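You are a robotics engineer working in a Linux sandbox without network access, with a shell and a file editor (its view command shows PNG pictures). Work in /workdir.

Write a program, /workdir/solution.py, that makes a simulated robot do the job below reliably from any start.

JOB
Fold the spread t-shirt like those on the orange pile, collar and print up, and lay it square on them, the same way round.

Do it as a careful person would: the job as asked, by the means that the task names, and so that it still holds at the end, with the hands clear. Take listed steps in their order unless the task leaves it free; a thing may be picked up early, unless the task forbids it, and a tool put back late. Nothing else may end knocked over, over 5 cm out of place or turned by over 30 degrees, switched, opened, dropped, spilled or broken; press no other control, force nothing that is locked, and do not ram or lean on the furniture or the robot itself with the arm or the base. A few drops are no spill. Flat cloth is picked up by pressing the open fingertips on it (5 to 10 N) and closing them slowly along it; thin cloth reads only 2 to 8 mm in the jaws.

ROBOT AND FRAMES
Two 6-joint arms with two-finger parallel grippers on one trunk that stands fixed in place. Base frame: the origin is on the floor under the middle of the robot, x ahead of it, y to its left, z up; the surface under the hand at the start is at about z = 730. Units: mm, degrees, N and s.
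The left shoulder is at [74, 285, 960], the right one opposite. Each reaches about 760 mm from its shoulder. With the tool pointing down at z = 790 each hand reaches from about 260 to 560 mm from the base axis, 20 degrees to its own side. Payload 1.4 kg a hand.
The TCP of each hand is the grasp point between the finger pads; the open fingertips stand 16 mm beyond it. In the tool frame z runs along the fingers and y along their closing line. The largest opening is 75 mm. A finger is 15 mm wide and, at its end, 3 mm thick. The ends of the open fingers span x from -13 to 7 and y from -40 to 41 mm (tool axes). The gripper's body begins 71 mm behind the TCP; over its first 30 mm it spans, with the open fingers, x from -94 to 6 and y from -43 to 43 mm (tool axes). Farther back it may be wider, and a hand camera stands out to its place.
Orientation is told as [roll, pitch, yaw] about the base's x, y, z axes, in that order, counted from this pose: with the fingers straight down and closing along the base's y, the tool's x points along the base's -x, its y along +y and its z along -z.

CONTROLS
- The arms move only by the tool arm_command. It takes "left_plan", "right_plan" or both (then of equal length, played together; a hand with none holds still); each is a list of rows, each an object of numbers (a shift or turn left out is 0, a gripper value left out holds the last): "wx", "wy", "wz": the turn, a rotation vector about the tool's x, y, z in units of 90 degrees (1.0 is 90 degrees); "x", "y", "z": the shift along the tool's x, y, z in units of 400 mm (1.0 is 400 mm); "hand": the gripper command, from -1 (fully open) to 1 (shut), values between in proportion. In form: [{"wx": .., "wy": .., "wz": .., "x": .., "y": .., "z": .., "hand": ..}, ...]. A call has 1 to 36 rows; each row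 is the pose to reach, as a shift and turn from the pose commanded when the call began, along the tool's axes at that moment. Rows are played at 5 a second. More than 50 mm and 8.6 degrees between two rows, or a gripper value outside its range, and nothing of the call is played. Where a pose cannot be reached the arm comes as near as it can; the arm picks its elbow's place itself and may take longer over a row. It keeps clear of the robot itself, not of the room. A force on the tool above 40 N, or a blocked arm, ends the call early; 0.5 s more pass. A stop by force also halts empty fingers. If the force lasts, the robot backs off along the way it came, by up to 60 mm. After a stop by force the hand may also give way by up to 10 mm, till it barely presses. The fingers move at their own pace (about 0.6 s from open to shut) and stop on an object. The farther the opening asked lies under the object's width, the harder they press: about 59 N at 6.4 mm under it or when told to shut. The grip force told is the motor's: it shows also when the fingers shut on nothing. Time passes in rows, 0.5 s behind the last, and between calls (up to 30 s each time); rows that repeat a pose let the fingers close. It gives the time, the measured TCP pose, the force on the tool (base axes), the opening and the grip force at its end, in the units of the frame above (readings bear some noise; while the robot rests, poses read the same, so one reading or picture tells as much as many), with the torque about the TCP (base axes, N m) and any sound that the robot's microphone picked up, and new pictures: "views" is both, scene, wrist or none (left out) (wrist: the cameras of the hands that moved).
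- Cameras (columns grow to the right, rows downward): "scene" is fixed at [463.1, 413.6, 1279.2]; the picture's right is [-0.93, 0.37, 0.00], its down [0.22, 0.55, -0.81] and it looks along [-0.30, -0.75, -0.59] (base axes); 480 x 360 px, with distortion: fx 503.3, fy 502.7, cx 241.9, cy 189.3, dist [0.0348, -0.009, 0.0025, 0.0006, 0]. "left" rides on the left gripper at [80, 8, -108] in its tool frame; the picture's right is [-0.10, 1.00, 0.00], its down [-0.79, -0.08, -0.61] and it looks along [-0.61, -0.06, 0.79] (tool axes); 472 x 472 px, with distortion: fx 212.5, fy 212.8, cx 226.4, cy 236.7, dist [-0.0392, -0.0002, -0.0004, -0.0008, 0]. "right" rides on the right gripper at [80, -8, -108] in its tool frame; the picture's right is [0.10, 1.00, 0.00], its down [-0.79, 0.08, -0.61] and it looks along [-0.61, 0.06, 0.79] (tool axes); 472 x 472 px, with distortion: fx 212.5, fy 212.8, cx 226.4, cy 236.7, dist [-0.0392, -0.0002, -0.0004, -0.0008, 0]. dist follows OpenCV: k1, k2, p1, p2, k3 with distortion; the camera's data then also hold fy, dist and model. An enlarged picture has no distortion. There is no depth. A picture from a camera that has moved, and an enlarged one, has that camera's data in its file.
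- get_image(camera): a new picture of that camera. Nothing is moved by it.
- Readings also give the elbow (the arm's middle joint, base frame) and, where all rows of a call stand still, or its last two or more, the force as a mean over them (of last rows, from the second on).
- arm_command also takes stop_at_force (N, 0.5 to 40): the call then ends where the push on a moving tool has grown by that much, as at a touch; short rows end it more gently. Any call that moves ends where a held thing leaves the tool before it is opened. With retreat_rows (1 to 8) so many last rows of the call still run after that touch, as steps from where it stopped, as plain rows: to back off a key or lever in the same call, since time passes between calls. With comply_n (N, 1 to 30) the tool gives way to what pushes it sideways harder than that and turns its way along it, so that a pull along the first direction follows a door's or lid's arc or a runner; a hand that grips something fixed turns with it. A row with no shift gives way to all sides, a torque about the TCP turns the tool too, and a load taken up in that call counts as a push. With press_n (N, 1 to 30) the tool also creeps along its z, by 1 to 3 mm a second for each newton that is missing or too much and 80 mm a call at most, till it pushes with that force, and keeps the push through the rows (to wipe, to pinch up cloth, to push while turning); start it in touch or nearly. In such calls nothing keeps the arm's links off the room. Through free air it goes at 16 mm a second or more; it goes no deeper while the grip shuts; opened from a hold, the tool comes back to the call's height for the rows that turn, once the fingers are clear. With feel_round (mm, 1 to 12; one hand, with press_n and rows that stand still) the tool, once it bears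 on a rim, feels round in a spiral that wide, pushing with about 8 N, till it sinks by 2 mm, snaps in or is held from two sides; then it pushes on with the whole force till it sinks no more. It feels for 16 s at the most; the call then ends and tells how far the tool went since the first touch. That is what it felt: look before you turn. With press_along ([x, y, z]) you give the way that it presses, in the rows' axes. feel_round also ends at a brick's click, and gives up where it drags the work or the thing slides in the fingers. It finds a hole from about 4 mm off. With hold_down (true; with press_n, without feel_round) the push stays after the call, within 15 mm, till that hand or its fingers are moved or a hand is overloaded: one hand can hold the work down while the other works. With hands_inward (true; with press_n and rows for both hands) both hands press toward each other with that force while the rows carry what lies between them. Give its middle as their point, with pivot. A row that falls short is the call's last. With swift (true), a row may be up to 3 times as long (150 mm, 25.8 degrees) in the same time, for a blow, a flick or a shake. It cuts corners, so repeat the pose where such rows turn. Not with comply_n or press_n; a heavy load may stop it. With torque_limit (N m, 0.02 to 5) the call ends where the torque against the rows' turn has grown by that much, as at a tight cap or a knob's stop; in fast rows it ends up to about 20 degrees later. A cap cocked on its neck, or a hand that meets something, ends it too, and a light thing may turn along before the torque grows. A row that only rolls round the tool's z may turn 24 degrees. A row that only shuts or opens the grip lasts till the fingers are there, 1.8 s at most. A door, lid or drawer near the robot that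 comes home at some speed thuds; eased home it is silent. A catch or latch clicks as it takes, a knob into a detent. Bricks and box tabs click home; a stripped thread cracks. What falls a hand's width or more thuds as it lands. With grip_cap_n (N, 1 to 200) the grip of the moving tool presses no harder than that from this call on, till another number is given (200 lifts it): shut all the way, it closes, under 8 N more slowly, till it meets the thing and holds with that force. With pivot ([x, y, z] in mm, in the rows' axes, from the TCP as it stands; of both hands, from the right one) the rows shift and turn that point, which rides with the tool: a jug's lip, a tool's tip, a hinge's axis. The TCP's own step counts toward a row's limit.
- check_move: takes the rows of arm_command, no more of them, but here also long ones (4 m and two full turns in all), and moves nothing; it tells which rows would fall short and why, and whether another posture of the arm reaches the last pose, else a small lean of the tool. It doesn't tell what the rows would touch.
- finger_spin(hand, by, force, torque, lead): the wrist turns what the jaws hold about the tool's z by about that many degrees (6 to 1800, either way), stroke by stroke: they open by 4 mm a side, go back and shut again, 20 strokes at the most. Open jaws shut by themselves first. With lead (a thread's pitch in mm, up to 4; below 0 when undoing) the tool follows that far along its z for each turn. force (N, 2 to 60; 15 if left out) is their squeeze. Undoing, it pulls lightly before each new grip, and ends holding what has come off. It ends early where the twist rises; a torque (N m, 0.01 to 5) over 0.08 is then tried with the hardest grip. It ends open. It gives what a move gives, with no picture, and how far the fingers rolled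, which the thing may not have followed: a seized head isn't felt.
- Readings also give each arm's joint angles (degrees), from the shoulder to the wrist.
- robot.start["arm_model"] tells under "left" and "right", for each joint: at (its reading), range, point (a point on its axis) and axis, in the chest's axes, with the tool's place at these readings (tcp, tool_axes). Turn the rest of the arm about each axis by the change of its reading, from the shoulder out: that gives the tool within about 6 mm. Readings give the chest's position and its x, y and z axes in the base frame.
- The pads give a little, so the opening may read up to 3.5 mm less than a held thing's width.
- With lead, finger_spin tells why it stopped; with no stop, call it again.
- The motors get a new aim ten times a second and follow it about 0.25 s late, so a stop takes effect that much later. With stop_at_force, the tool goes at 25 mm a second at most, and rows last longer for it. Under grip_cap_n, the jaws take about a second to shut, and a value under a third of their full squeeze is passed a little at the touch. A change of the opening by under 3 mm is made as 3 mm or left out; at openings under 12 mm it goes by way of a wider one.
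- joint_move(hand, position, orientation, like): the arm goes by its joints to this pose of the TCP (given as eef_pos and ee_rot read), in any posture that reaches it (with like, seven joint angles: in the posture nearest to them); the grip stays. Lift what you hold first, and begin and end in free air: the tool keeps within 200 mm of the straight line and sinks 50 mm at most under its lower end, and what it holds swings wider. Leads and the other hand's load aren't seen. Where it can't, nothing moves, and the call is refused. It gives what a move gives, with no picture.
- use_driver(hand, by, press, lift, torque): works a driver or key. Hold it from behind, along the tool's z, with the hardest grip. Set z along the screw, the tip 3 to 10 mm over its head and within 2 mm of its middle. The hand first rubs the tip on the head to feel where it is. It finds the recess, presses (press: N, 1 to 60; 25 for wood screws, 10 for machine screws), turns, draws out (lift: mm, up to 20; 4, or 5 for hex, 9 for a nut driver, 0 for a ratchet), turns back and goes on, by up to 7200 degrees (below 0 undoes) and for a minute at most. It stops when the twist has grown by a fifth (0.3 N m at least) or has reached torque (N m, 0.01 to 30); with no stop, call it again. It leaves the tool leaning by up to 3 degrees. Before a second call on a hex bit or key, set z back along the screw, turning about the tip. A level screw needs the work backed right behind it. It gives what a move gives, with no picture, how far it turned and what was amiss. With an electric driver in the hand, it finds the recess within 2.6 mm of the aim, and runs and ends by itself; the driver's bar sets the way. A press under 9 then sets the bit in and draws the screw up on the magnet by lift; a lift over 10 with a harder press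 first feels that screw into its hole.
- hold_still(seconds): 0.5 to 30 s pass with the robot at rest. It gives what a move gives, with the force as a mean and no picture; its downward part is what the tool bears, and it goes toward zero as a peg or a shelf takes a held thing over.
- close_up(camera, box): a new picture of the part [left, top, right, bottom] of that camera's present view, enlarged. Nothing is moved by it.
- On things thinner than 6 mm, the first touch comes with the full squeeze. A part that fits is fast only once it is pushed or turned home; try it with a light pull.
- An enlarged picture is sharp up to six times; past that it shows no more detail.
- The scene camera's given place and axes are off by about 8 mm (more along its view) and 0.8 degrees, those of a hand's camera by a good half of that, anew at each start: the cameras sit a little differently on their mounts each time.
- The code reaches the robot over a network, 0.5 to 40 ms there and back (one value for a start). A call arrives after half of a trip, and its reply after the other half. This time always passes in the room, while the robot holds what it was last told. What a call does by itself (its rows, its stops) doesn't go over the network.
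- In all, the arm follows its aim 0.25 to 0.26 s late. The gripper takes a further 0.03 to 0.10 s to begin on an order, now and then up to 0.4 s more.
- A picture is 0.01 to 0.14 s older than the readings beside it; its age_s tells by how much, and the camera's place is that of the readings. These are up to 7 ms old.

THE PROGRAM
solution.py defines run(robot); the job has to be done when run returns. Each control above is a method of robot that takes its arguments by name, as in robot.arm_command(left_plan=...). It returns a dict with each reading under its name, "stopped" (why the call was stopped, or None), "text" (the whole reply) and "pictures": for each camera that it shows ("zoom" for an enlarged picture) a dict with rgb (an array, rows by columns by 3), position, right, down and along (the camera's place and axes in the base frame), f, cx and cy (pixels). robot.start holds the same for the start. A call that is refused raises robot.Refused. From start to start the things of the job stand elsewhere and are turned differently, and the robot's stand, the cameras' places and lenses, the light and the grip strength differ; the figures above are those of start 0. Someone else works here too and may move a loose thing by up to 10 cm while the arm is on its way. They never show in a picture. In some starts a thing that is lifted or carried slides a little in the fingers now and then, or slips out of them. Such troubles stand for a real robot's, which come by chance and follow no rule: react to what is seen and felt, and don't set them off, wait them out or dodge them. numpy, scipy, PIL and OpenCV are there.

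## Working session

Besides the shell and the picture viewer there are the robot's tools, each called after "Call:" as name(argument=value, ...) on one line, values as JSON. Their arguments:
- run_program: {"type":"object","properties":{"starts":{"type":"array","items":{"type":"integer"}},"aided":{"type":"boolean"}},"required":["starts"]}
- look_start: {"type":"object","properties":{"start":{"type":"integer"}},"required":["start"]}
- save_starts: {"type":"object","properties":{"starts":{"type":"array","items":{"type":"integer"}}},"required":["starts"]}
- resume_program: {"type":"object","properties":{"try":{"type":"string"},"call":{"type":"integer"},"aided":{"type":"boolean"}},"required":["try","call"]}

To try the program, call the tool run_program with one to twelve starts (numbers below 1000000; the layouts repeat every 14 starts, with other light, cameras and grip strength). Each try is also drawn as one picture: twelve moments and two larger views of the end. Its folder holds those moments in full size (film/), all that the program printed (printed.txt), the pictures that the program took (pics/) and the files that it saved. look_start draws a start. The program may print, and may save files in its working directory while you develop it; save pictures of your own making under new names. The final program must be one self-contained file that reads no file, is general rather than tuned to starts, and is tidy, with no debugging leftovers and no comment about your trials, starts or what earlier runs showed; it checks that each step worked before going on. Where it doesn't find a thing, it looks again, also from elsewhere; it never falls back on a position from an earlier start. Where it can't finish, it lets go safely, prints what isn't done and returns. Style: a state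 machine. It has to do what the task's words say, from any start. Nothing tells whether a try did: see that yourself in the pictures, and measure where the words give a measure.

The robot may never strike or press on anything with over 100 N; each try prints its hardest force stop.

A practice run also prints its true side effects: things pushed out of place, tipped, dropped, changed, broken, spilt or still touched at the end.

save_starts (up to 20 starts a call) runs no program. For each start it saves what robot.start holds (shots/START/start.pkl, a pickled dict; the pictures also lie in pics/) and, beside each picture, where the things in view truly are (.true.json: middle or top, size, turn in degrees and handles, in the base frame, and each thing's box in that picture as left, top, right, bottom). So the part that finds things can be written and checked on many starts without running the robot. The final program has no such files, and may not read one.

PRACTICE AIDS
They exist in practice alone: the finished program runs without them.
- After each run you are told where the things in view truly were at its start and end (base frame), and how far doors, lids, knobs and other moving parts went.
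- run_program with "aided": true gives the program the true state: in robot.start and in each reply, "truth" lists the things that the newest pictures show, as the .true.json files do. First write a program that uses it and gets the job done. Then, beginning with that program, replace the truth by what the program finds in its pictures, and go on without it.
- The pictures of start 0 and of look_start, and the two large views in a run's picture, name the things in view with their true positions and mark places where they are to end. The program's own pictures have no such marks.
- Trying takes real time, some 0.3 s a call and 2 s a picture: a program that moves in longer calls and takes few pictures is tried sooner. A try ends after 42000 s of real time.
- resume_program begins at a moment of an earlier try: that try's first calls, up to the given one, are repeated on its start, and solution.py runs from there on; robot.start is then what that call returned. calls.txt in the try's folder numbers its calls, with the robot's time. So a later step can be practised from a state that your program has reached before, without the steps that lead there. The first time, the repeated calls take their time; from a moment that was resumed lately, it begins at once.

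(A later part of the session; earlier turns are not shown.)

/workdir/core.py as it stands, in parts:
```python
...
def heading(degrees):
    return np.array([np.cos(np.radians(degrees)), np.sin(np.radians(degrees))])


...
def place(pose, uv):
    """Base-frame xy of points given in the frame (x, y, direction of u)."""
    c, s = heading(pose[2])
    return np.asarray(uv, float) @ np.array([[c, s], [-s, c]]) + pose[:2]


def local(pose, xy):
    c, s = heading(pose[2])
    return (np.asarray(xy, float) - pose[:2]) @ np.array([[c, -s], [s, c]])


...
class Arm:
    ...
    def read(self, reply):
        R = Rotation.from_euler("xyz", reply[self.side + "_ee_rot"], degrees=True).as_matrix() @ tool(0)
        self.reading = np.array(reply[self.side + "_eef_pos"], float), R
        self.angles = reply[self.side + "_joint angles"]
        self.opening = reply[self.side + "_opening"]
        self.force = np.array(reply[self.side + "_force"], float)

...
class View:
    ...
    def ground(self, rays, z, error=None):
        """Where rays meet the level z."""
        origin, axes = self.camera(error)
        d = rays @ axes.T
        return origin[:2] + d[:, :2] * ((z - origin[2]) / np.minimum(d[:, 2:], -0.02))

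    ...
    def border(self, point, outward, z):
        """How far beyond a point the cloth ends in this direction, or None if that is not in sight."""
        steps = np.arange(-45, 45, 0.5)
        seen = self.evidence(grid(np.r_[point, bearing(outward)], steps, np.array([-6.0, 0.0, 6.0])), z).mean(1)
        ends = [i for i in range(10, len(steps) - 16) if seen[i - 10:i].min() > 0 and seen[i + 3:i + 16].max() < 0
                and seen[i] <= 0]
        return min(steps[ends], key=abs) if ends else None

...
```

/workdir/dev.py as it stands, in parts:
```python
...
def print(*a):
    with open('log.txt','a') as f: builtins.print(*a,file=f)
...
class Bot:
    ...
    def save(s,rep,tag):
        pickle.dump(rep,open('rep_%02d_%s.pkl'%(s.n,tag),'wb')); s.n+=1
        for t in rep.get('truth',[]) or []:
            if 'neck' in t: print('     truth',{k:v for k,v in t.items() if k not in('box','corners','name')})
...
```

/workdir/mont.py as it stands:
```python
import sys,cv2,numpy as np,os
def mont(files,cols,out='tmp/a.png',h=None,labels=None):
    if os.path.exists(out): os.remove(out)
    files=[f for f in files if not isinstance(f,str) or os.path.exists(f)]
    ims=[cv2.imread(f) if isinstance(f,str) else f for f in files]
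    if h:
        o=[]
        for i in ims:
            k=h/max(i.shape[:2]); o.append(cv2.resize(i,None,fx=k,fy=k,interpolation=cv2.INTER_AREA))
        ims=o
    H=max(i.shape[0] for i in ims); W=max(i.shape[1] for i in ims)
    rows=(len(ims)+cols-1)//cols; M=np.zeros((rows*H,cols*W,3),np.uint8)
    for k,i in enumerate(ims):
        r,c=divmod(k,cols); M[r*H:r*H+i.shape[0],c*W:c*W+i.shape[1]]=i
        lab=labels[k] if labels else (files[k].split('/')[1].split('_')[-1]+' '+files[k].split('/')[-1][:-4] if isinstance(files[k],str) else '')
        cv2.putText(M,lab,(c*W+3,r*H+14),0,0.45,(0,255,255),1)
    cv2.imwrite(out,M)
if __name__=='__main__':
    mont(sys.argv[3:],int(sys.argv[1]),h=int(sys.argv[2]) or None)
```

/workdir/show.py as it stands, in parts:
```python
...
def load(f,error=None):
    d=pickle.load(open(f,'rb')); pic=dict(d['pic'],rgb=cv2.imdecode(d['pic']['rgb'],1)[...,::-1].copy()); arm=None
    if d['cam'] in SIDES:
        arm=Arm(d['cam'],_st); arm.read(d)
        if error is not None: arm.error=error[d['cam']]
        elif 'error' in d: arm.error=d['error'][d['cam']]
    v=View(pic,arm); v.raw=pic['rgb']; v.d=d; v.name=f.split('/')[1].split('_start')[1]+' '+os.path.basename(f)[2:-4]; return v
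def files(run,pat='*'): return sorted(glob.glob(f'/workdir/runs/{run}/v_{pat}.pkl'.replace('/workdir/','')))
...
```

```bash
cd /workdir && python t10.py 038; python t10.py 024; sed -n '/== halve/,$p' runs/038_start116/log.txt | cut -c1-220 | head -120
```

```text
112 B ang +8 w 171/174 len 167/174 neck 148, -5 hem 171, -6 bite  19, +3 | E ang +2 w 161/165 len 177/193 neck 155, -7 hem 183, -9 fold +18, -2 top 834 pile+0
113 B ang +2 w 173/171 len 172/177 neck 153, -4 hem 169, +5 bite  18, +2 | E ang -1 w 175/163 len 187/191 neck 158, +3 hem 179, +9 fold +12, -2 top 828 pile-6
114 B ang -6 w 169/178 len 198/186 neck 152,-11 hem 195,+27 bite  19, +1 | E ang +2 w 159/157 len 205/201 neck 145,-12 hem 205,+19 fold +16,-12 top 828 pile+0
115 B ang+14 w 171/171 len 163/177 neck 133,-19 hem 170, -8 bite  19, -0 | E ang -4 w 165/171 len 177/185 neck 172,-14 hem 179, -3 fold  +9, +2 top 827 pile+0
117 B ang+12 w 166/162 len 166/182 neck 162,-10 hem 171, -6 bite  19, +5 | E ang +2 w 159/164 len 190/200 neck 156, +1 hem 189, +2 fold  +4, -2 top 827 pile+0
118 B ang+11 w 171/179 len 163/180 neck 156, -0 hem 173,-11 bite  19, +4 | E ang +6 w 159/172 len 176/186 neck 163, +1 hem 177, -5 fold +11, -4 top 835 pile+0
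119 B ang +3 w 167/165 len 164/181 neck 155, +7 hem 171, -3 bite  17, +3 | E ang +4 w 161/157 len 179/194 neck 160, -0 hem 183,-11 fold +14,-10 top 834 pile-11
120 B ang +4 w 162/160 len 177/181 neck 150,-10 hem 176, -8 bite  21, -0 | E ang -3 w 165/160 len 188/193 neck 150, -9 hem 188, -1 fold +18, +2 top 830 pile+0
121 B ang -2 w 169/170 len 176/183 neck 161, -4 hem 176, -8 bite  18, +4 | E ang +2 w 162/164 len 194/205 neck 150, -1 hem 196,-11 fold  +8, -3 top 827 pile+0
122 B ang +8 w 179/169 len 154/164 neck 100,-20 hem 155,-16 bite  18, +5 | E ang +5 w 175/162 len 164/174 neck 156,-29 hem 163,-18 fold +20, -1 top 837 pile-17
123 B ang +4 w 171/173 len 172/179 neck 173, -2 hem 173, -5 bite  19, +3 | E ang +0 w 170/171 len 183/189 neck 158, -7 hem 181, -8 fold +10, -6 top 831 pile+0
30 B ang+15 w 175/167 len 171/171 neck 169, -8 hem 170, -6 bite  17, -1 | E ang +6 w 168/165 len 178/185 neck 165,-11 hem 177, -6 fold  +9, -6 top 834 pile+0
87 B ang+14 w 183/196 len 162/174 neck 163, -5 hem 171,+13 bite  19, -1 | E ang +1 w 173/185 len 175/182 neck 155,-11 hem 180, +9 fold +12, +6 top 833 pile+0
88 B ang+10 w 166/175 len 175/165 neck 172, +1 hem 171, +6 bite  20, -1 | E ang +1 w 168/175 len 178/184 neck 163, -7 hem 180, -9 fold +18, +8 top 829 pile-1
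89 B ang+13 w 179/175 len 168/169 neck 174, -3 hem 163, -0 bite  18, +1 | E ang +0 w 174/170 len 165/178 neck 159,-15 hem 165, -1 fold +16, +6 top 839 pile+0
90 B ang +3 w 171/173 len 167/183 neck 172, -9 hem 175, -9 bite  19, +4 | E ang -0 w 172/169 len 185/195 neck 161, -2 hem 187, +1 fold  +8, +0 top 829 pile+0
91 B ang +4 w 182/167 len 170/172 neck 162, -1 hem 165,-11 bite  18, +3 | E ang +4 w 174/168 len 179/187 neck 163, +1 hem 177,-14 fold +10, -9 top 827 pile+0
92 B ang +9 w 173/172 len 179/182 neck 161, -6 hem 178, +5 bite  17, +3 | E ang +1 w 173/169 len 186/189 neck 156, -1 hem 183, +7 fold  +8, +2 top 835 pile+0
93 B ang +8 w 173/173 len 172/172 neck 161, +5 hem 171, +1 bite  18, +0 | E ang +2 w 173/170 len 175/183 neck 162, +8 hem 177, -1 fold  +4, -6 top 834 pile+0
94 B ang+15 w 172/170 len 160/169 neck 105,-14 hem 163, -1 bite  17, -0 | E ang +9 w 172/171 len 161/176 neck 162,-12 hem 165, -5 fold +16, -2 top 835 pile+0
95 B ang -2 w 179/164 len 169/168 neck 170, -6 hem 162, -3 bite  17, +2 | E ang +3 w 172/168 len 184/186 neck 159,-13 hem 177, -3 fold +14, +2 top 834 pile+0
96 B ang +1 w 172/174 len 181/180 neck 172, -3 hem 179, -2 bite  18, +4 | E ang +0 w 166/175 len 192/187 neck 161, +0 hem 188, -0 fold  +6, +1 top 835 pile+0
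97 B ang+17 w 170/159 len 166/168 neck 102, -5 hem 158, -6 bite  17, +2 | E ang +4 w 167/161 len 175/176 neck 161, -4 hem 169, -6 fold  +8, +4 top 835 pile+0
== halve after call 77
  #78 t91.0 r1649 l tip[447,251,991] err[-2,0,-2] told[-1,-3,13] F[1,0,-3] op 75.0/0 | r tip[445,-85,988] err[-2,0,-4] told[-4,-2,7] F[5,3,3] op 74.5/0 
  > located [ 496.  -115.1   91.9   85.6   93.9   62.    82.6] 0.98 0.96
  #82 t93.7 r1658 r tip[317,-427,976] err[2,3,1] told[-7,-2,-3] F[1,-1,1] op 74.5/0 
  #83 t96.4 r1664 l tip[435,-99,818] err[-4,-1,-3] told[3,2,-10] F[1,0,1] op 75.0/0 
  > tracked left [-1.4  3.8  1.2] 1.0
  #85 t97.7 r1669 l tip[434,-101,785] err[-1,-2,1] told[1,2,-12] F[1,-1,0] op 47.9/0 
  #86 t98.5 r1671 l tip[434,-99,766] err[0,0,5] told[-1,5,-18] F[1,0,1] op 47.9/0 
  #87 t99.2 r1689 l tip[435,-99,753] err[0,-1,5] told[-1,5,-18] F[-1,0,1] op 47.9/0 
  #88 t100.5 r1725 l tip[435,-98,739] err[0,1,3] told[-14,17,-41] F[0,-1,10] op 47.9/0 
  #89 t101.3 r1743 l tip[435,-98,739] err[0,1,3] told[-10,13,-34] F[-5,5,7] op 47.9/0 
  > pressed 0.91
  #91 t103.4 r1804 l tip[455,-84,740] err[-3,-10,3] told[-7,24,-35] F[-1,-2,9] op 2.7/25 
      T mid [492  86 737] top 764 neck [497 -92 739] hem [461 284 509 283] slv [437 -16 521 -16]
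  #92 t104.2 r1826 l tip[455,-84,740] err[-3,-10,3] told[-7,24,-35] F[-1,-2,9] op 2.7/25 
  #94 t106.2 r1882 l tip[451,-78,746] err[-4,6,-7] told[5,-8,15] F[3,-2,-1] op 2.7/25 
      T mid [488  87 737] top 764 neck [487 -89 732] hem [461 284 510 282] slv [430 -15 512 -18]
  #95 t109.3 r1970 r tip[570,-94,812] err[-5,0,-10] told[3,4,-4] F[-5,0,1] op 74.5/0 
  > tracked right [-11.7  -3.2   0.5] 0.28
  #97 t110.7 r2013 r tip[566,-97,781] err[3,-1,-3] told[-5,2,-10] F[0,-1,1] op 47.4/0 
  #98 t111.4 r2033 r tip[565,-98,763] err[2,-1,2] told[-6,1,-17] F[0,0,2] op 47.4/0 
      T mid [488  85 737] top 764 neck [489 -92 732] hem [460 282 509 281] slv [431 -17 512 -19]
  #99 t112.1 r2053 r tip[566,-97,748] err[3,-1,0] told[-7,1,-15] F[0,0,2] op 47.4/0 
  #100 t113.5 r2091 r tip[559,-100,728] err[-5,-3,-8] told[-18,-5,-32] F[-3,-2,7] op 47.4/0 
  > pressed 0.8
  #102 t115.6 r2159 r tip[551,-88,728] err[4,-9,-8] told[-26,1,-33] F[4,0,10] op 0.0/1 
      T mid [490  80 737] top 764 neck [495 -95 734] hem [459 278 508 277] slv [434 -22 514 -26]
  #103 t116.3 r2176 r tip[551,-88,728] err[4,-9,-8] told[-26,1,-33] F[4,0,10] op 0.0/0 
  > again right
  #105 t117.5 r2212 r tip[556,-87,729] err[8,-8,-7] told[-30,0,-34] F[5,-1,10] op 48.3/0 
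      T mid [489  82 737] top 764 neck [500 -88 734] hem [459 278 508 277] slv [433 -21 512 -23]
  #106 t118.6 r2248 r tip[545,-79,766] err[-2,0,-10] told[3,6,22] F[0,0,-2] op 48.5/0 
      T mid [489  81 737] top 764 neck [493 -94 734] hem [459 278 508 277] slv [433 -21 512 -24]
  #107 t120.4 r2297 r tip[569,-94,815] err[-4,-2,-7] told[2,0,-1] F[-6,-2,-1] op 75.0/0 
  > tracked right [-10.5  -4.1  -0.1] 0.28
  #109 t121.7 r2331 r tip[566,-96,788] err[3,0,4] told[-4,0,-14] F[2,0,2] op 47.9/0 
  #110 t122.7 r2353 r tip[562,-97,761] err[-1,-1,0] told[-3,0,-14] F[-2,0,1] op 47.9/0 
  #111 t123.4 r2369 r tip[560,-98,745] err[-3,-2,-3] told[0,2,-11] F[-4,-1,1] op 47.9/0 
  #112 t124.7 r2402 r tip[558,-98,727] err[-4,-2,-9] told[-17,-5,-31] F[-5,-2,7] op 47.9/0 
  > pressed 0.85
  #114 t126.4 r2449 r tip[549,-82,728] err[10,-13,-8] told[-31,5,-32] F[4,-2,9] op 0.0/0 
      T mid [489  80 737] top 764 neck [491 -97 734] hem [459 277 508 276] slv [433 -22 512 -26]
  #115 t127.1 r2473 r tip[549,-82,728] err[10,-13,-8] told[-30,5,-32] F[5,-2,10] op 0.0/1 
  > again right
  #117 t128.3 r2514 r tip[547,-78,728] err[9,-9,-8] told[-29,1,-32] F[4,-1,9] op 48.3/0 
      T mid [488  82 738] top 766 neck [502 -80 735] hem [460 277 508 276] slv [432 -21 510 -22]
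  #118 t129.4 r2560 r tip[535,-70,766] err[-3,-1,-10] told[4,8,22] F[-1,-1,-1] op 48.5/0 
      T mid [488  81 738] top 767 neck [496 -87 734] hem [460 277 508 276] slv [432 -21 511 -24]
  #119 t131.2 r2619 r tip[571,-90,818] err[0,0,-4] told[-1,-1,-10] F[0,0,1] op 75.0/0 
  > tracked right [-8.7 -4.6  0.4] 0.43
  #121 t132.5 r2670 r tip[561,-94,781] err[-1,0,-3] told[-1,-2,-12] F[-1,0,1] op 47.9/0 
  #122 t133.3 r2701 r tip[563,-93,765] err[0,1,4] told[-3,-3,-18] F[0,1,0] op 47.9/0 
  #123 t134.1 r2733 r tip[563,-94,751] err[0,0,2] told[-3,-3,-17] F[1,0,2] op 47.9/0 
  #124 t135.4 r2783 r tip[558,-96,728] err[-5,-2,-8] told[-16,-9,-33] F[3,1,9] op 47.8/0 
      T mid [488  81 738] top 764 neck [496 -88 734] hem [460 277 508 276] slv [432 -21 511 -24]
  > pressed 0.81
  #126 t137.1 r2830 r tip[560,-96,727] err[23,-31,-9] told[-44,19,-31] F[6,-4,9] op 0.0/40 
  #127 t137.8 r2848 r tip[560,-96,727] err[23,-31,-9] told[-44,19,-31] F[6,-4,8] op 0.0/40 
  > TROUBLE the fingers did not catch the cloth
== recover after call 128
  #129 t138.8 r2873 l tip[453,-82,751] err[0,1,-4] told[1,-2,10] F[3,-2,-2] op 2.7/24 | r tip[560,-92,732] err[0,4,2] told[-2,-6,-10] F[-6,-3,2] op 0.0/40 
  #130 t139.8 r2895 l tip[453,-82,751] err[-1,1,-4] told[1,-2,11] F[2,-2,-2] op 39.8/0 | r tip[560,-97,732] err[0,-1,1] told[-2,-1,-9] F[-4,-1,1] op 40.0/0 
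  #131 t140.9 r2922 l tip[451,-79,792] err[-2,3,-8] told[2,-4,16] F[0,2,-2] op 39.8/0 | r tip[565,-95,798] err[5,2,-2] told[-1,-1,14] F[-1,0,-1] op 40.0/0 
  #132 t142.4 r2930 l tip[454,-31,901] err[2,-2,1] told[-5,6,2] F[2,-2,0] op 39.8/0 | r tip[568,-143,896] err[3,2,-4] told[-2,-3,16] F[0,1,-1] op 40.0/0 
  joint_move left None
  joint_move right None
  #135 t146.9 r2941 l tip[317,431,973] err[3,1,-2] told[-4,3,0] F[-3,-1,-2] op 74.6/0 | r tip[317,-430,973] err[3,0,-1] told[-11,-1,3] F[2,-2,2] op 75.0/0 
  #136 t149.3 r2947 l tip[411,190,994] err[-3,0,-2] told[3,0,-1] F[-5,2,-3] op 74.6/0 | r tip[406,-138,994] err[-2,0,-1] told[1,0,-4] F[-4,-2,-3] op 75.0/0 
  > forms ('shift', 0.51) ('side', 0.55) ('halve', 0.95) ('carry', 0.8)
== halve after call 139
  #140 t150.9 r2952 l tip[446,245,992] err[1,3,-1] told[6,1,-3] F[-5,0,-3] op 74.6/0 | r tip[441,-96,988] err[-2,-2,-3] told[4,5,-2] F[-2,-2,-2] op 75.0/0 
  > located [ 507.  -116.8   91.7   68.1   82.2   85.3   93.9] 0.94 0.95
  #144 t153.6 r2960 r tip[313,-426,974] err[-2,4,0] told[-4,-3,-1] F[0,1,-1] op 75.0/0 
  #145 t156.3 r2966 l tip[423,-101,818] err[-4,0,-3] told[2,2,-4] F[-5,5,-2] op 74.6/0 
  > tracked left [-3.6  3.8  0.7] 1.0
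  #147 t157.6 r2970 l tip[431,-90,782] err[1,1,-2] told[0,4,-11] F[0,0,1] op 47.8/0 
  #148 t158.4 r2972 l tip[431,-90,766] err[1,1,5] told[-1,4,-19] F[0,0,1] op 47.8/0 
  #149 t159.1 r2978 l tip[432,-91,751] err[2,-1,4] told[-3,5,-17] F[0,-1,3] op 47.8/0 
  #150 t160.4 r3015 l tip[430,-90,739] err[0,0,3] told[-15,15,-40] F[-2,2,9] op 47.8/0 
      T mid [488  81 738] top 764 neck [493 -91 732] hem [460 277 508 276] slv [432 -19 510 -24]
  > pressed 1.0
  #152 t162.6 r3074 l tip[444,-79,740] err[-8,-13,4] told[-6,28,-40] F[-2,-2,10] op 3.1/56 
      T mid [486  77 737] top 764 neck [ 488 -100  733] hem [459 274 508 273] slv [429 -24 507 -30]
  #153 t163.3 r3098 l tip[444,-79,740] err[-8,-13,4] told[-6,28,-40] F[-1,-3,12] op 3.1/56 
  #155 t165.5 r3199 l tip[441,-73,748] err[-3,6,-5] told[4,-8,13] F[3,-2,-1] op 3.1/56 
      T mid [481  76 737] top 765 neck [ 477 -100  732] hem [459 274 508 271] slv [421 -25 496 -32]
  #156 t168.6 r3328 r tip[561,-99,806] err[-7,-2,-15] told[4,6,1] F[-6,-2,0] op 75.0/0 
      T mid [480  74 738] top 765 neck [ 479 -102  734] hem [456 271 505 269] slv [423 -28 497 -33]
  > tracked right [-14.7  -4.1   0.8] 0.24
  #158 t169.5 r3357 r tip[555,-104,787] err[1,-4,4] told[-4,4,-18] F[0,-2,1] op 47.9/0 
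  #159 t170.2 r3377 r tip[554,-104,763] err[0,-4,3] told[-4,3,-17] F[1,1,1] op 47.9/0 
  #160 t171.2 r3403 r tip[555,-102,748] err[1,-2,1] told[-6,2,-15] F[1,0,2] op 47.9/0 
  #161 t172.5 r3445 r tip[549,-104,727] err[-5,-4,-9] told[-17,-4,-30] F[-4,-3,7] op 47.9/0 
  > pressed 0.88
  #163 t174.1 r3525 r tip[542,-93,727] err[4,-10,-8] told[-25,2,-30] F[5,0,10] op 0.0/43 
      T mid [481  72 737] top 765 neck [ 481 -104  738] hem [456 270 504 268] slv [423 -29 497 -35]
  #164 t174.8 r3562 r tip[542,-93,727] err[4,-10,-8] told[-25,2,-30] F[4,-1,10] op 0.0/44 
  > again right
  #166 t176.0 r3620 r tip[545,-92,728] err[7,-10,-8] told[-28,2,-31] F[-2,-3,9] op 47.9/0 
      T mid [480  73 738] top 765 neck [490 -97 733] hem [456 270 504 268] slv [423 -29 497 -34]
  #167 t177.2 r3666 r tip[540,-84,764] err[2,-2,-11] told[-1,9,23] F[1,0,-1] op 48.1/0 
      T mid [480  73 738] top 765 neck [ 486 -100  733] hem [456 270 504 268] slv [423 -29 497 -35]
  #168 t178.9 r3719 r tip[566,-96,819] err[0,-1,-3] told[0,0,-11] F[2,1,2] op 75.0/0 
  > tracked right [-11.1  -5.7   0.4] 0.52
  #170 t180.3 r3755 r tip[553,-98,778] err[-2,1,-6] told[0,-3,-9] F[-2,0,1] op 47.9/0 
  #171 t181.0 r3774 r tip[557,-98,762] err[1,1,1] told[-3,-4,-16] F[0,0,1] op 47.9/0 
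  #172 t181.8 r3794 r tip[558,-99,750] err[3,0,2] told[-5,-4,-16] F[1,0,1] op 47.9/0 
  #173 t183.1 r3830 r tip[551,-103,728] err[-4,-3,-8] told[-16,-8,-31] F[1,1,8] op 47.9/0 
  > pressed 0.9
  #175 t184.8 r3881 r tip[543,-89,728] err[11,-17,-8] told[-31,5,-31] F[4,-1,9] op 0.0/39 
      T mid [481  72 737] top 765 neck [ 480 -105  736] hem [456 270 504 268] slv [422 -29 497 -35]
  #176 t185.5 r3906 r tip[543,-89,728] err[11,-17,-8] told[-31,5,-31] F[4,-1,10] op 0.0/38 
  > again right
  #178 t186.5 r3941 r tip[545,-86,728] err[14,-14,-8] told[-33,2,-31] F[6,-1,8] op 48.3/0 
      T mid [480  73 738] top 765 neck [491 -96 733] hem [456 270 504 268] slv [422 -29 497 -34]
  #179 t187.6 r3978 r tip[529,-72,768] err[-2,-1,-8] told[2,7,19] F[-1,-1,-1] op 48.5/0 
      T mid [479  73 738] top 774 neck [492 -93 732] hem [456 270 504 267] slv [422 -29 497 -33]
  #180 t189.4 r4022 r tip[560,-95,814] err[-4,-3,-7] told[2,2,0] F[-9,-2,-2] op 75.0/0 
      T mid [479  73 738] top 765 neck [489 -97 732] hem [456 270 504 267] slv [422 -29 497 -33]
  > tracked right [-13.4  -4.9   0.8] 0.28
```

```bash
cd /workdir && cat t9.py; cat t39.py; for s in 114 122 123; do echo "--- $s"; sed -n '/> grips/,/== carry/p' runs/038_start$s/log.txt | cut -c1-200; done
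```

```text
import sys,re,numpy as np
run=sys.argv[1]
for s in map(int,sys.argv[2:] or range(12)):
    try: L=open(f'runs/{run}_start{s}/log.txt').read()
    except: continue
    if '== halve' not in L: continue
    pre=L[:L.index('== halve')]; T0=[l for l in pre.split('\n') if ' T mid' in l][-1]
    seg=L[L.index('== halve'):]; seg=seg[:seg.index('== carry')] if '== carry' in seg else seg
    out=[]; tips=''
    for l in [T0]+seg.split('\n'):
        if ' tip[' in l and '|' in l: tips=[np.array(eval(x)) for x in re.findall(r'tip(\[[^]]*\])',l)]
        if ' T mid' in l:
            n=np.array(re.findall(r'-?\d+',l),float); hem=n[7:11].reshape(2,2); d=hem[1]-hem[0]
            out.append('hem(%d,%d)%+3.0f'%(*hem.mean(0),np.degrees(np.arctan2(d[1],d[0])))+(' L%d,%d R%d,%d'%(*tips[0][:2],*tips[1][:2]) if len(tips) and len(out) in (1,2) else ''))
    print(s,' | '.join(out))
# halving: left camera at mid-arc, scene at landing, bundle
from show import *
run=sys.argv[1]; ims=[];lab=[]
for s in sys.argv[2:]:
    d=f'{run}_start{s}'; L=files(d,'*halve_left'); R=files(d,'*halve_right'); S=files(d,'*halve_scene'); c=files(d,'*carry_right')
    for f in (L[-2],L[-1],R[-1]): ims.append(cv2.resize(load(f).raw[:340,60:400,::-1],(260,260),interpolation=cv2.INTER_AREA)); lab.append(s)
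    v=load(S[-1]); p=v.pixels(np.array([[475.,20]]),745)[0]; ims.append(cv2.resize(cv2.getRectSubPix(v.raw[...,::-1].copy(),(200,200),(float(p[0]),float(p[1]))),(260,260),interpolation=cv2.INTER_CUBIC)); lab.append(s)
    ims.append(load(c[2]).raw[:260,100:360,::-1]); lab.append(s)
mont(ims,5,labels=lab)
--- 114
  > grips [41.6 46.6] [-2.1  5.6] [ 34.8 -55.9] [-11.1  -0.1]
  #108 t123.0 r2414 l tip[470,-42,838] err[2,2,-3] told[-1,-2,10] F[5,-3,-1] op 2.6/20 | r tip[586,-31,852] err[-5,2,4] told[4,0,-13] F[0,-1,1] op 1.9/14 
      T mid [496 -36 758] top 861 neck [526 -31 843] hem [419  95 497 109] slv [458 -45 511 -32]
  > hem [485.5  97.9  95.8] [-24.4  -2.1   1.4] [0.9] 101
  #110 t125.5 r2491 l tip[437,57,754] err[1,0,2] told[-4,7,-13] F[1,0,1] op 2.6/21 | r tip[550,75,752] err[-8,-2,-1] told[10,5,-5] F[-8,-5,2] op 1.9/14 
      T mid [474   7 742] top 766 neck [492  66 757] hem [424 118 506 121] slv [426  23 487   6]
  #114 t126.5 r2538 l tip[439,58,754] err[3,0,1] told[-6,7,-12] F[0,0,3] op 35.5/0 | r tip[558,79,756] err[-1,2,3] told[3,1,-9] F[-4,-2,1] op 35.9/0 
      T mid [476   9 742] top 768 neck [500  79 746] hem [425 127 509 124] slv [427  25 487   8]
  #115 t128.3 r2599 l tip[440,62,867] err[5,-3,4] told[-3,-1,6] F[-1,1,-1] op 35.5/0 | r tip[562,83,859] err[3,0,-5] told[0,-1,19] F[-1,-1,-2] op 35.9/0 
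      T mid [475   9 742] top 767 neck [498  80 741] hem [424 129 506 124] slv [427  25 487   8]
  #116 t130.0 r2603 l tip[449,207,925] err[8,-4,-2] told[-7,9,-1] F[-5,0,-2] op 35.5/0 
  #117 t132.0 r2608 l tip[315,431,976] err[1,1,2] told[-6,-4,0] F[3,1,2] op 35.5/0 
== carry after call 117
--- 122
  > grips [38.2 69.4] [-5.  -0.6] [ 36.9 -62.7] [-7.7  1.7]
  #102 t113.8 r2129 l tip[431,-40,840] err[3,2,-4] told[-2,-1,10] F[3,-2,-2] op 2.9/19 | r tip[579,-35,848] err[-3,2,3] told[6,1,-6] F[-6,-2,0] op 2.9/55 
      T mid [493 -24 764] top 851 neck [506 -59 849] hem [457  92 515 104] slv [460 -26 491 -16]
  > hem [481.8 104.8  92.7] [-11.5   4.8   0.8] [0.9] 95
  #104 t116.4 r2228 l tip[416,68,754] err[3,-1,1] told[-5,7,-12] F[0,-1,2] op 2.9/17 | r tip[565,77,755] err[-2,-1,2] told[-2,0,-17] F[1,0,2] op 2.9/56 
      T mid [489  23 743] top 773 neck [496  45 760] hem [459  96 514 111] slv [452  58 490  20]
  #108 t117.4 r2277 l tip[415,69,752] err[2,0,-1] told[-5,6,-10] F[-1,-1,2] op 35.9/0 | r tip[568,78,756] err[1,1,3] told[-5,-1,-18] F[-3,-1,2] op 35.7/0 
      T mid [490  23 743] top 784 neck [501  46 760] hem [461  97 518 110] slv [454  59 491  20]
  #109 t119.3 r2351 l tip[420,75,863] err[7,-1,0] told[-4,-2,9] F[0,1,-1] op 35.9/0 | r tip[569,87,857] err[2,3,-6] told[-2,-6,14] F[0,0,-1] op 35.9/0 
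      T mid [490  24 744] top 784 neck [500  50 759] hem [461  97 516 111] slv [453  59 491  20]
  #110 t121.1 r2373 l tip[422,223,923] err[2,-2,-1] told[-2,7,-4] F[-5,1,-2] op 35.9/0 
  #111 t122.8 r2377 l tip[314,430,973] err[0,0,-1] told[-5,-2,3] F[3,1,0] op 35.9/0 
== carry after call 111
--- 123
  > grips [39.  65.4] [-10.2   5.8] [ 37.1 -59.4] [-10.5   4.3]
  #112 t134.9 r2481 l tip[426,-40,840] err[2,3,-4] told[-1,-2,11] F[4,-2,-2] op 2.2/56 | r tip[567,-34,845] err[-3,2,-1] told[6,0,-5] F[-8,-2,0] op 2.2/56 
      T mid [489 -25 763] top 857 neck [502 -61 836] hem [439  96 509 109] slv [457 -24 466 -27]
  > hem [472.8 104.7  94.6] [-15.    4.7   2.3] [1.] 94
  #114 t137.6 r2594 l tip[406,66,753] err[0,0,0] told[-4,7,-10] F[1,-1,2] op 2.2/56 | r tip[549,82,757] err[-3,2,4] told[5,2,-10] F[-7,-4,2] op 2.2/56 
      T mid [482  15 744] top 772 neck [481  72 771] hem [446  99 511 108] slv [446  35 462  -9]
  #118 t139.5 r2690 l tip[405,67,751] err[-1,1,-2] told[-2,6,-9] F[0,0,2] op 36.3/0 | r tip[549,81,757] err[-3,1,4] told[5,2,-10] F[-1,0,0] op 36.1/0 
      T mid [483  12 743] top 777 neck [486  68 773] hem [447 100 514 108] slv [447  33 462  -9]
  #119 t141.2 r2769 l tip[412,72,866] err[7,-1,3] told[-5,-2,7] F[0,1,-2] op 36.3/0 | r tip[555,89,860] err[3,2,-3] told[0,-4,18] F[-2,0,-1] op 36.3/0 
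      T mid [482  14 743] top 768 neck [477 105 744] hem [448 102 513 108] slv [446  33 462  -9]
  #120 t142.9 r2783 l tip[419,216,924] err[7,-6,-2] told[-6,10,-1] F[-4,0,-1] op 36.3/0 
  #121 t144.7 r2787 l tip[313,429,974] err[-1,-1,-1] told[-3,-1,5] F[0,1,0] op 36.3/0 
== carry after call 121
```

```bash
cd /workdir && python t39.py 038 114 122 112 120
```

```text
(no output)
```

View /workdir/tmp/a.png

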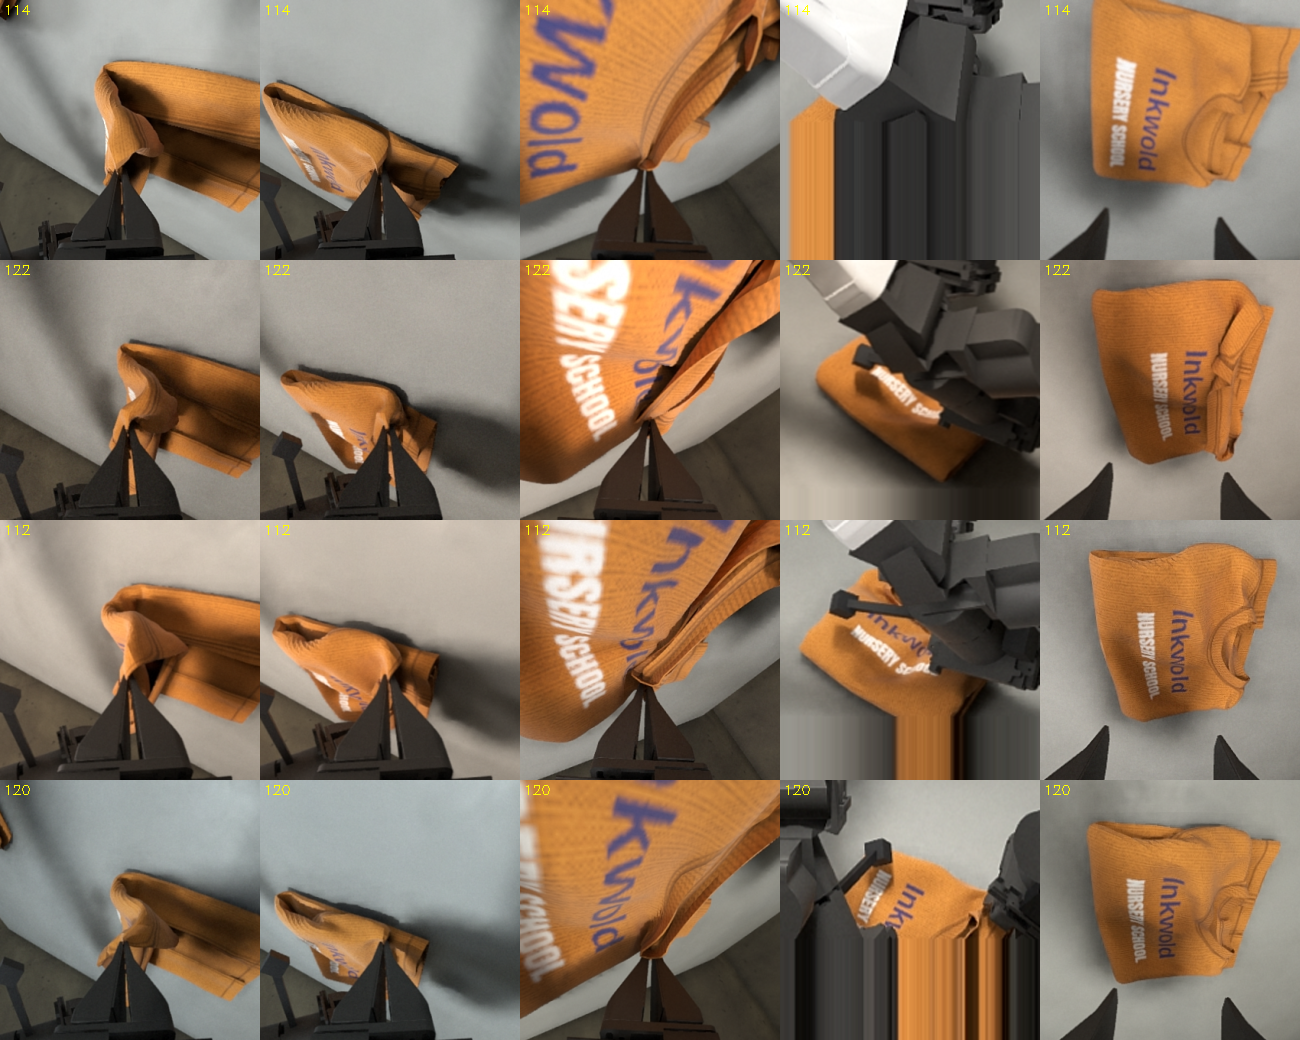

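```bash
cd /workdir && cat > t40.py <<'EOF'
# final state against the pile (stated size), from the truth kept with the last picture
import sys,pickle,glob,numpy as np
for run in sys.argv[1:]:
  rows=[]
  for d in sorted(glob.glob(f'runs/{run}_start*'),key=lambda d:int(d.split('start')[1])):
    f=sorted(glob.glob(d+'/v_*carry_right.pkl')); g=sorted(glob.glob(d+'/v_*inspect_right.pkl'))
    if not g: continue
    T=pickle.load(open(f[0],'rb'))['truth']; p=max([t for t in T if 'size' in t],key=lambda t:t['centre'][2])
    T=pickle.load(open(g[0],'rb'))['truth']; s=[t for t in T if 'neck' in t][0]
    c=np.array(s['corners'])[:,:2]-p['centre'][:2]; m=np.array(s['centre'][:2])-p['centre'][:2]; n=np.array(s['neck'][:2])-p['centre'][:2]; h=np.array(s['own_corners'])[:2,:2]-p['centre'][:2]
    rows.append(np.r_[m,c.min(0),c.max(0),n,s['top_z']])
    print(d.split('start')[1],'mid',m.round(),'x %4.0f %4.0f y %4.0f %4.0f'%(c[:,0].min(),c[:,0].max(),c[:,1].min(),c[:,1].max()),'neck',n.round(),'hem',h.round().tolist(),'top',s['top_z'])
  print('mean',np.mean(rows,0).round(),'sd',np.std(rows,0).round())
print(p); print(s)
EOF
python t40.py 038 024
```

```text
112 mid [-10.  -1.] x  -90  107 y  -92   83 neck [70. -1.] hem [[103.0, 27.0], [97.0, -35.0]] top 826.0
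113 mid [-8. -2.] x  -90  105 y  -89   87 neck [70.  0.] hem [[96.0, 32.0], [88.0, -21.0]] top 828.0
114 mid [-2. -5.] x  -86  122 y  -95   84 neck [ 62. -17.] hem [[119.0, 47.0], [121.0, -19.0]] top 822.0
115 mid [-12.   0.] x -101   98 y  -97   92 neck [ 72. -19.] hem [[89.0, 23.0], [81.0, -42.0]] top 826.0
117 mid [-18.   1.] x -100  102 y  -83   81 neck [58.  6.] hem [[97.0, 30.0], [88.0, -18.0]] top 825.0
118 mid [-14.   6.] x  -99   96 y  -85   93 neck [72. 15.] hem [[86.0, 45.0], [87.0, -23.0]] top 826.0
119 mid [-4. -4.] x  -92  103 y  -92   74 neck [74.  3.] hem [[101.0, 20.0], [96.0, -33.0]] top 834.0
120 mid [-7. -1.] x  -89  114 y  -90   87 neck [ 65. -13.] hem [[107.0, 21.0], [103.0, -35.0]] top 824.0
121 mid [-13.  -3.] x  -95  109 y  -91   80 neck [57.  1.] hem [[103.0, 25.0], [107.0, -37.0]] top 824.0
122 mid [-6. -1.] x  -90   91 y  -89   88 neck [ 77. -15.] hem [[77.0, 19.0], [88.0, -30.0]] top 837.0
123 mid [-11.  -8.] x  -92  100 y -100   81 neck [ 68. -10.] hem [[90.0, 19.0], [93.0, -47.0]] top 827.0
mean [-10.  -2. -93. -91. 104.  85.  68.  -5. 827.] sd [ 4.  3.  5.  5.  8.  5.  6. 10.  4.]
30 mid [-12.   1.] x -101   96 y  -89   88 neck [72.  1.] hem [[85.0, 35.0], [89.0, -22.0]] top 824.0
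87 mid [-12.   1.] x  -90   92 y  -93   95 neck [ 64. -19.] hem [[97.0, 75.0], [85.0, -39.0]] top 833.0
88 mid [-8. 14.] x  -89   99 y  -85   95 neck [77. 10.] hem [[97.0, 39.0], [97.0, -33.0]] top 823.0
89 mid [-12.   9.] x  -93   93 y  -83   94 neck [70. -5.] hem [[84.0, 36.0], [79.0, -26.0]] top 829.0
90 mid [-10.   2.] x  -94  103 y  -88   87 neck [64. -4.] hem [[99.0, 32.0], [91.0, -32.0]] top 824.0
91 mid [-13.  -1.] x  -97   94 y  -96   79 neck [70.  5.] hem [[87.0, 23.0], [90.0, -44.0]] top 824.0
92 mid [-16.  11.] x  -96   95 y  -86   92 neck [63.  5.] hem [[89.0, 45.0], [93.0, -18.0]] top 832.0
93 mid [-20.   7.] x -107   82 y  -91   85 neck [57. 22.] hem [[82.0, 41.0], [77.0, -29.0]] top 824.0
94 mid [-14.  12.] x -103   87 y  -88  100 neck [73. 19.] hem [[76.0, 52.0], [81.0, -11.0]] top 827.0
95 mid [-9.  6.] x  -96  101 y  -83   91 neck [71. -1.] hem [[86.0, 38.0], [95.0, -22.0]] top 823.0
96 mid [-16.   7.] x  -97   95 y  -86   90 neck [58.  2.] hem [[88.0, 36.0], [97.0, -38.0]] top 829.0
97 mid [-14.   8.] x  -99   89 y  -81   88 neck [67. 12.] hem [[75.0, 35.0], [80.0, -18.0]] top 827.0
mean [-13.   6. -97. -87.  94.  90.  67.   4. 827.] sd [ 3.  5.  5.  4.  6.  5.  6. 11.  3.]
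{'name': 'folded orange t-shirt', 'centre': [312.0, -471.0, 781.0], 'size': [180.0, 199.0, 20.0], 'yaw': -90.0, 'tilt': 0, 'foot_top_z': [771.0, 791.0]}
{'name': 'orange t-shirt', 'centre': [298.0, -463.0, 803.0], 'corners': [[225.0, -552.0, 812.0], [401.0, -544.0, 804.0], [391.0, -383.0, 805.0], [213.0, -385.0, 801.0]], 'top_z': 827.0, 'own_corners': [[387.0, -436.0, 800.0], [392.0, -489.0, 797.0], [339.0, -431.0, 803.0], [279.0, -457.0, 796.0]], 'lies_open': 0.28, 'neck': [379.0, -459.0, 797.0]}
```

```bash
cd /workdir && cat show.py | head -60; cat > t41.py <<'EOF'
# does the fold's near corner in the mid-arc picture predict the final lengths?
from show import *
import re,glob,pickle,core
def tr(f):
    T=pickle.load(open(f,'rb')).get('truth',[]); s=[t for t in T if 'neck' in t]; return s[0] if s else None
def lens(t,ax):
    c=np.array(t['corners'])[:,:2]; hem=np.array(t['own_corners'])[:2,:2].mean(0); a=np.array(ax,float); b=np.array([-a[1],a[0]])
    o=np.argsort(c@a); back=c[o[:2]]; back=back[np.argsort(back@b)]
    d=back[1]-back[0]; r=np.arctan2(-d@a,d@b); a2=np.cos(r)*a+np.sin(r)*b; m=back.mean(0)
    return (hem-m)@a2,(np.array(t['neck'][:2])-m)@a2
rows=[]
for run in sys.argv[1:]:
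  for D in sorted(glob.glob(f'runs/{run}_start*'),key=lambda d:int(d.split('start')[1])):
    d=D[5:]; L=open(D+'/log.txt').read(); m=re.findall(r'> hem \[(.*?)\]',L); c=files(d,'*carry_right'); g=files(d,'*smooth_right')+files(d,'*inspect_right')
    if not m or len(c)<3 or not g: continue
    hem=np.array(m[-1].split(),float); F=files(d,'*halve_left'); out=[]
    for f in F[-2:]:
        v=load(f); uv=core.local(hem,v.ground(v.edge,core.CLOTH+15)); uv=uv[(uv[:,1]<125)&(uv[:,1]>20)&(uv[:,0]>-260)]
        k=np.argmax(uv[:,1]-uv[:,0]); near=uv[np.linalg.norm(uv-uv[k],axis=1)<25]; out+=[near[:,0].min(),uv[k,1]]
    t=tr(F[-2]); hy=np.array(t['own_corners'])[:2,:2].mean(0)
    b=v.border(core.place(hem,(0,50)),core.heading(hem[2]),core.CLOTH+6)
    t2=tr(F[-1]); h2=np.array(t2['own_corners'])[:2,:2].mean(0)
    r=np.r_[out,core.local(hem,hy)[0],core.local(hem,h2)[0],np.nan if b is None else b,core.local(hem,t['centre'][:2])[0],t['centre'][2],lens(tr(c[2]),(0,1)),lens(tr(g[0]),(1,0))]; rows.append(np.r_[int(run),r])
    print(d.ljust(13),'mid %4.0f,%3.0f land %4.0f,%3.0f | true hem mid %3.0f land %3.0f border %3.0f | centre %4.0f z%3.0f | B hem %3.0f neck %3.0f E hem %3.0f neck %3.0f'%tuple(r))
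np.save('tmp/t41.npy',rows)
EOF
python t41.py 023 024 038
```

```text
import pickle,glob,sys,os,cv2,numpy as np
from core import *
from mont import mont
np.set_printoptions(precision=1,suppress=True,linewidth=200)
_st=pickle.load(open('/workdir/shots/0/start.pkl','rb'))
def load(f,error=None):
    d=pickle.load(open(f,'rb')); pic=dict(d['pic'],rgb=cv2.imdecode(d['pic']['rgb'],1)[...,::-1].copy()); arm=None
    if d['cam'] in SIDES:
        arm=Arm(d['cam'],_st); arm.read(d)
        if error is not None: arm.error=error[d['cam']]
        elif 'error' in d: arm.error=d['error'][d['cam']]
    v=View(pic,arm); v.raw=pic['rgb']; v.d=d; v.name=f.split('/')[1].split('_start')[1]+' '+os.path.basename(f)[2:-4]; return v
def files(run,pat='*'): return sorted(glob.glob(f'/workdir/runs/{run}/v_{pat}.pkl'.replace('/workdir/','')))
def draw(v,shapes=(),edges=True):
    im=v.raw[...,::-1].copy()
    if edges and len(v.edge):
        for p in v.pixels(v.ground(v.edge,733),733): cv2.circle(im,(int(round(p[0])),int(round(p[1]))),1,(0,255,0),-1)
    for poly,z in shapes:
        pts=np.vstack([np.linspace(a,b,12) for a,b in zip(poly,np.roll(poly,-1,0))]); px=v.pixels(pts,z)
        for a,b in zip(px[:-1],px[1:]):
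            if a[0]!=-9 and b[0]!=-9: cv2.line(im,tuple(np.round(a).astype(int).tolist()),tuple(np.round(b).astype(int).tolist()),(255,255,0),1)
    return im
def top(views,z,x0,x1,y0,y1,res=1.0):
    """orthophoto, +x up, +y left; each point from the view that sees it most steeply"""
    xy=np.stack(np.meshgrid(np.arange(x1,x0,-res),np.arange(y1,y0,-res),indexing='ij'),-1).astype(float)
    out=np.zeros(xy.shape[:2]+(3,),np.uint8); best=np.full(xy.shape[:2],1e9)
    for v in views:
        px=v.pixels(xy,z); im=cv2.remap(v.raw,px[...,0],px[...,1],cv2.INTER_LINEAR); seen=cv2.remap(1-v.hidden,px[...,0],px[...,1],cv2.INTER_NEAREST)>0
        d=np.linalg.norm(xy-v.camera()[0][:2],axis=2); m=seen&(d<best); out[m]=im[m][:,::-1]; best[m]=d[m]
    return out
if __name__=='__main__':
    vs=[load(f) for a in sys.argv[3:] for f in files(*a.split(':'))]
    mont([v.raw[...,::-1] for v in vs],int(sys.argv[1]),h=int(sys.argv[2]) or None,labels=[v.name for v in vs])
023_start46   mid -229, 78 land -202, 70 | true hem mid   3 land  10 border nan | centre -130 z755 | B hem 180 neck 170 E hem 194 neck 159
023_start49   mid -235, 69 land -224, 54 | true hem mid -10 land  -7 border nan | centre -135 z760 | B hem 170 neck 160 E hem 185 neck 158
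023_start53   mid -227, 76 land -197, 73 | true hem mid  -6 land  -5 border nan | centre -132 z762 | B hem 163 neck 164 E hem 183 neck 160
023_start56   mid -234, 67 land -181, 93 | true hem mid  -2 land  12 border nan | centre -134 z758 | B hem 177 neck 164 E hem 190 neck 150
023_start57   mid -244, 61 land -244, 30 | true hem mid -18 land -18 border nan | centre -135 z764 | B hem 158 neck 163 E hem 176 neck 144
023_start61   mid -236, 62 land -202, 58 | true hem mid   7 land  16 border nan | centre -121 z756 | B hem 175 neck 160 E hem 189 neck 153
023_start73   mid -218, 72 land -218, 42 | true hem mid   2 land   3 border nan | centre -122 z759 | B hem 170 neck 171 E hem 176 neck 160
023_start76   mid -227, 71 land -213, 44 | true hem mid  -2 land  10 border nan | centre -127 z761 | B hem 159 neck  87 E hem 169 neck 169
023_start78   mid -230, 64 land -216, 50 | true hem mid   2 land  14 border nan | centre -127 z761 | B hem 175 neck 152 E hem 187 neck 158
023_start79   mid -234, 78 land -216, 73 | true hem mid  -9 land  -0 border nan | centre -138 z762 | B hem 175 neck 164 E hem 185 neck 158
023_start80   mid -230, 71 land -199, 28 | true hem mid -10 land   4 border nan | centre -136 z763 | B hem 168 neck 162 E hem 181 neck 149
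024_start30   mid -225, 80 land -187, 81 | true hem mid  -0 land   6 border nan | centre -128 z763 | B hem 170 neck 169 E hem 177 neck 165
024_start87   mid -223, 81 land -255, 99 | true hem mid   3 land  12 border nan | centre -130 z761 | B hem 171 neck 163 E hem 180 neck 155
024_start88   mid -242, 50 land -202, 70 | true hem mid  -2 land   2 border nan | centre -135 z762 | B hem 171 neck 172 E hem 180 neck 163
024_start89   mid -229, 70 land -216, 51 | true hem mid  -2 land   7 border nan | centre -129 z764 | B hem 163 neck 174 E hem 165 neck 159
024_start90   mid -216, 76 land -179, 93 | true hem mid   4 land  11 border nan | centre -124 z762 | B hem 175 neck 172 E hem 187 neck 161
024_start91   mid -217, 81 land -187, 82 | true hem mid  -2 land   3 border nan | centre -129 z762 | B hem 165 neck 162 E hem 177 neck 163
024_start92   mid -244, 66 land -199, 71 | true hem mid   4 land  13 border nan | centre -130 z760 | B hem 178 neck 161 E hem 183 neck 156
024_start93   mid -231, 73 land -233, 50 | true hem mid  -2 land   3 border nan | centre -131 z762 | B hem 171 neck 161 E hem 177 neck 162
024_start94   mid -229, 72 land -223, 37 | true hem mid  -9 land  -0 border nan | centre -137 z761 | B hem 163 neck 105 E hem 165 neck 162
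024_start95   mid -232, 77 land -211, 60 | true hem mid  -3 land   4 border nan | centre -130 z761 | B hem 162 neck 170 E hem 177 neck 159
024_start96   mid -234, 69 land -198, 79 | true hem mid  -1 land   2 border nan | centre -132 z760 | B hem 179 neck 172 E hem 188 neck 161
024_start97   mid -232, 72 land -219, 38 | true hem mid -13 land   0 border nan | centre -129 z761 | B hem 158 neck 102 E hem 169 neck 161
038_start112  mid -241, 58 land -194, 64 | true hem mid  11 land  18 border nan | centre -122 z762 | B hem 171 neck 148 E hem 183 neck 155
038_start113  mid -217, 80 land -201, 65 | true hem mid  -4 land  -1 border nan | centre -123 z762 | B hem 169 neck 153 E hem 179 neck 158
038_start114  mid -233, 75 land -184, 96 | true hem mid   7 land  24 border nan | centre -134 z758 | B hem 195 neck 152 E hem 205 neck 145
038_start115  mid -229, 73 land -259, 97 | true hem mid   0 land   3 border nan | centre -129 z764 | B hem 170 neck 133 E hem 179 neck 172
038_start117  mid -245, 53 land -204, 63 | true hem mid  -2 land   8 border nan | centre -130 z762 | B hem 171 neck 162 E hem 189 neck 156
038_start118  mid -236, 70 land -197, 63 | true hem mid   2 land  14 border nan | centre -129 z762 | B hem 173 neck 156 E hem 177 neck 163
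038_start119  mid -229, 84 land -213, 63 | true hem mid  -6 land  -4 border nan | centre -135 z761 | B hem 171 neck 155 E hem 183 neck 160
038_start120  mid -232, 74 land -192, 77 | true hem mid   5 land   9 border nan | centre -129 z760 | B hem 176 neck 150 E hem 188 neck 150
038_start121  mid -227, 76 land -191, 85 | true hem mid  -5 land   2 border nan | centre -137 z761 | B hem 176 neck 161 E hem 196 neck 150
038_start122  mid -214, 82 land -192, 71 | true hem mid  -7 land  -2 border nan | centre -129 z764 | B hem 155 neck 100 E hem 163 neck 156
038_start123  mid -216, 86 land -191, 83 | true hem mid  -2 land  -2 border nan | centre -130 z763 | B hem 173 neck 173 E hem 181 neck 158
```

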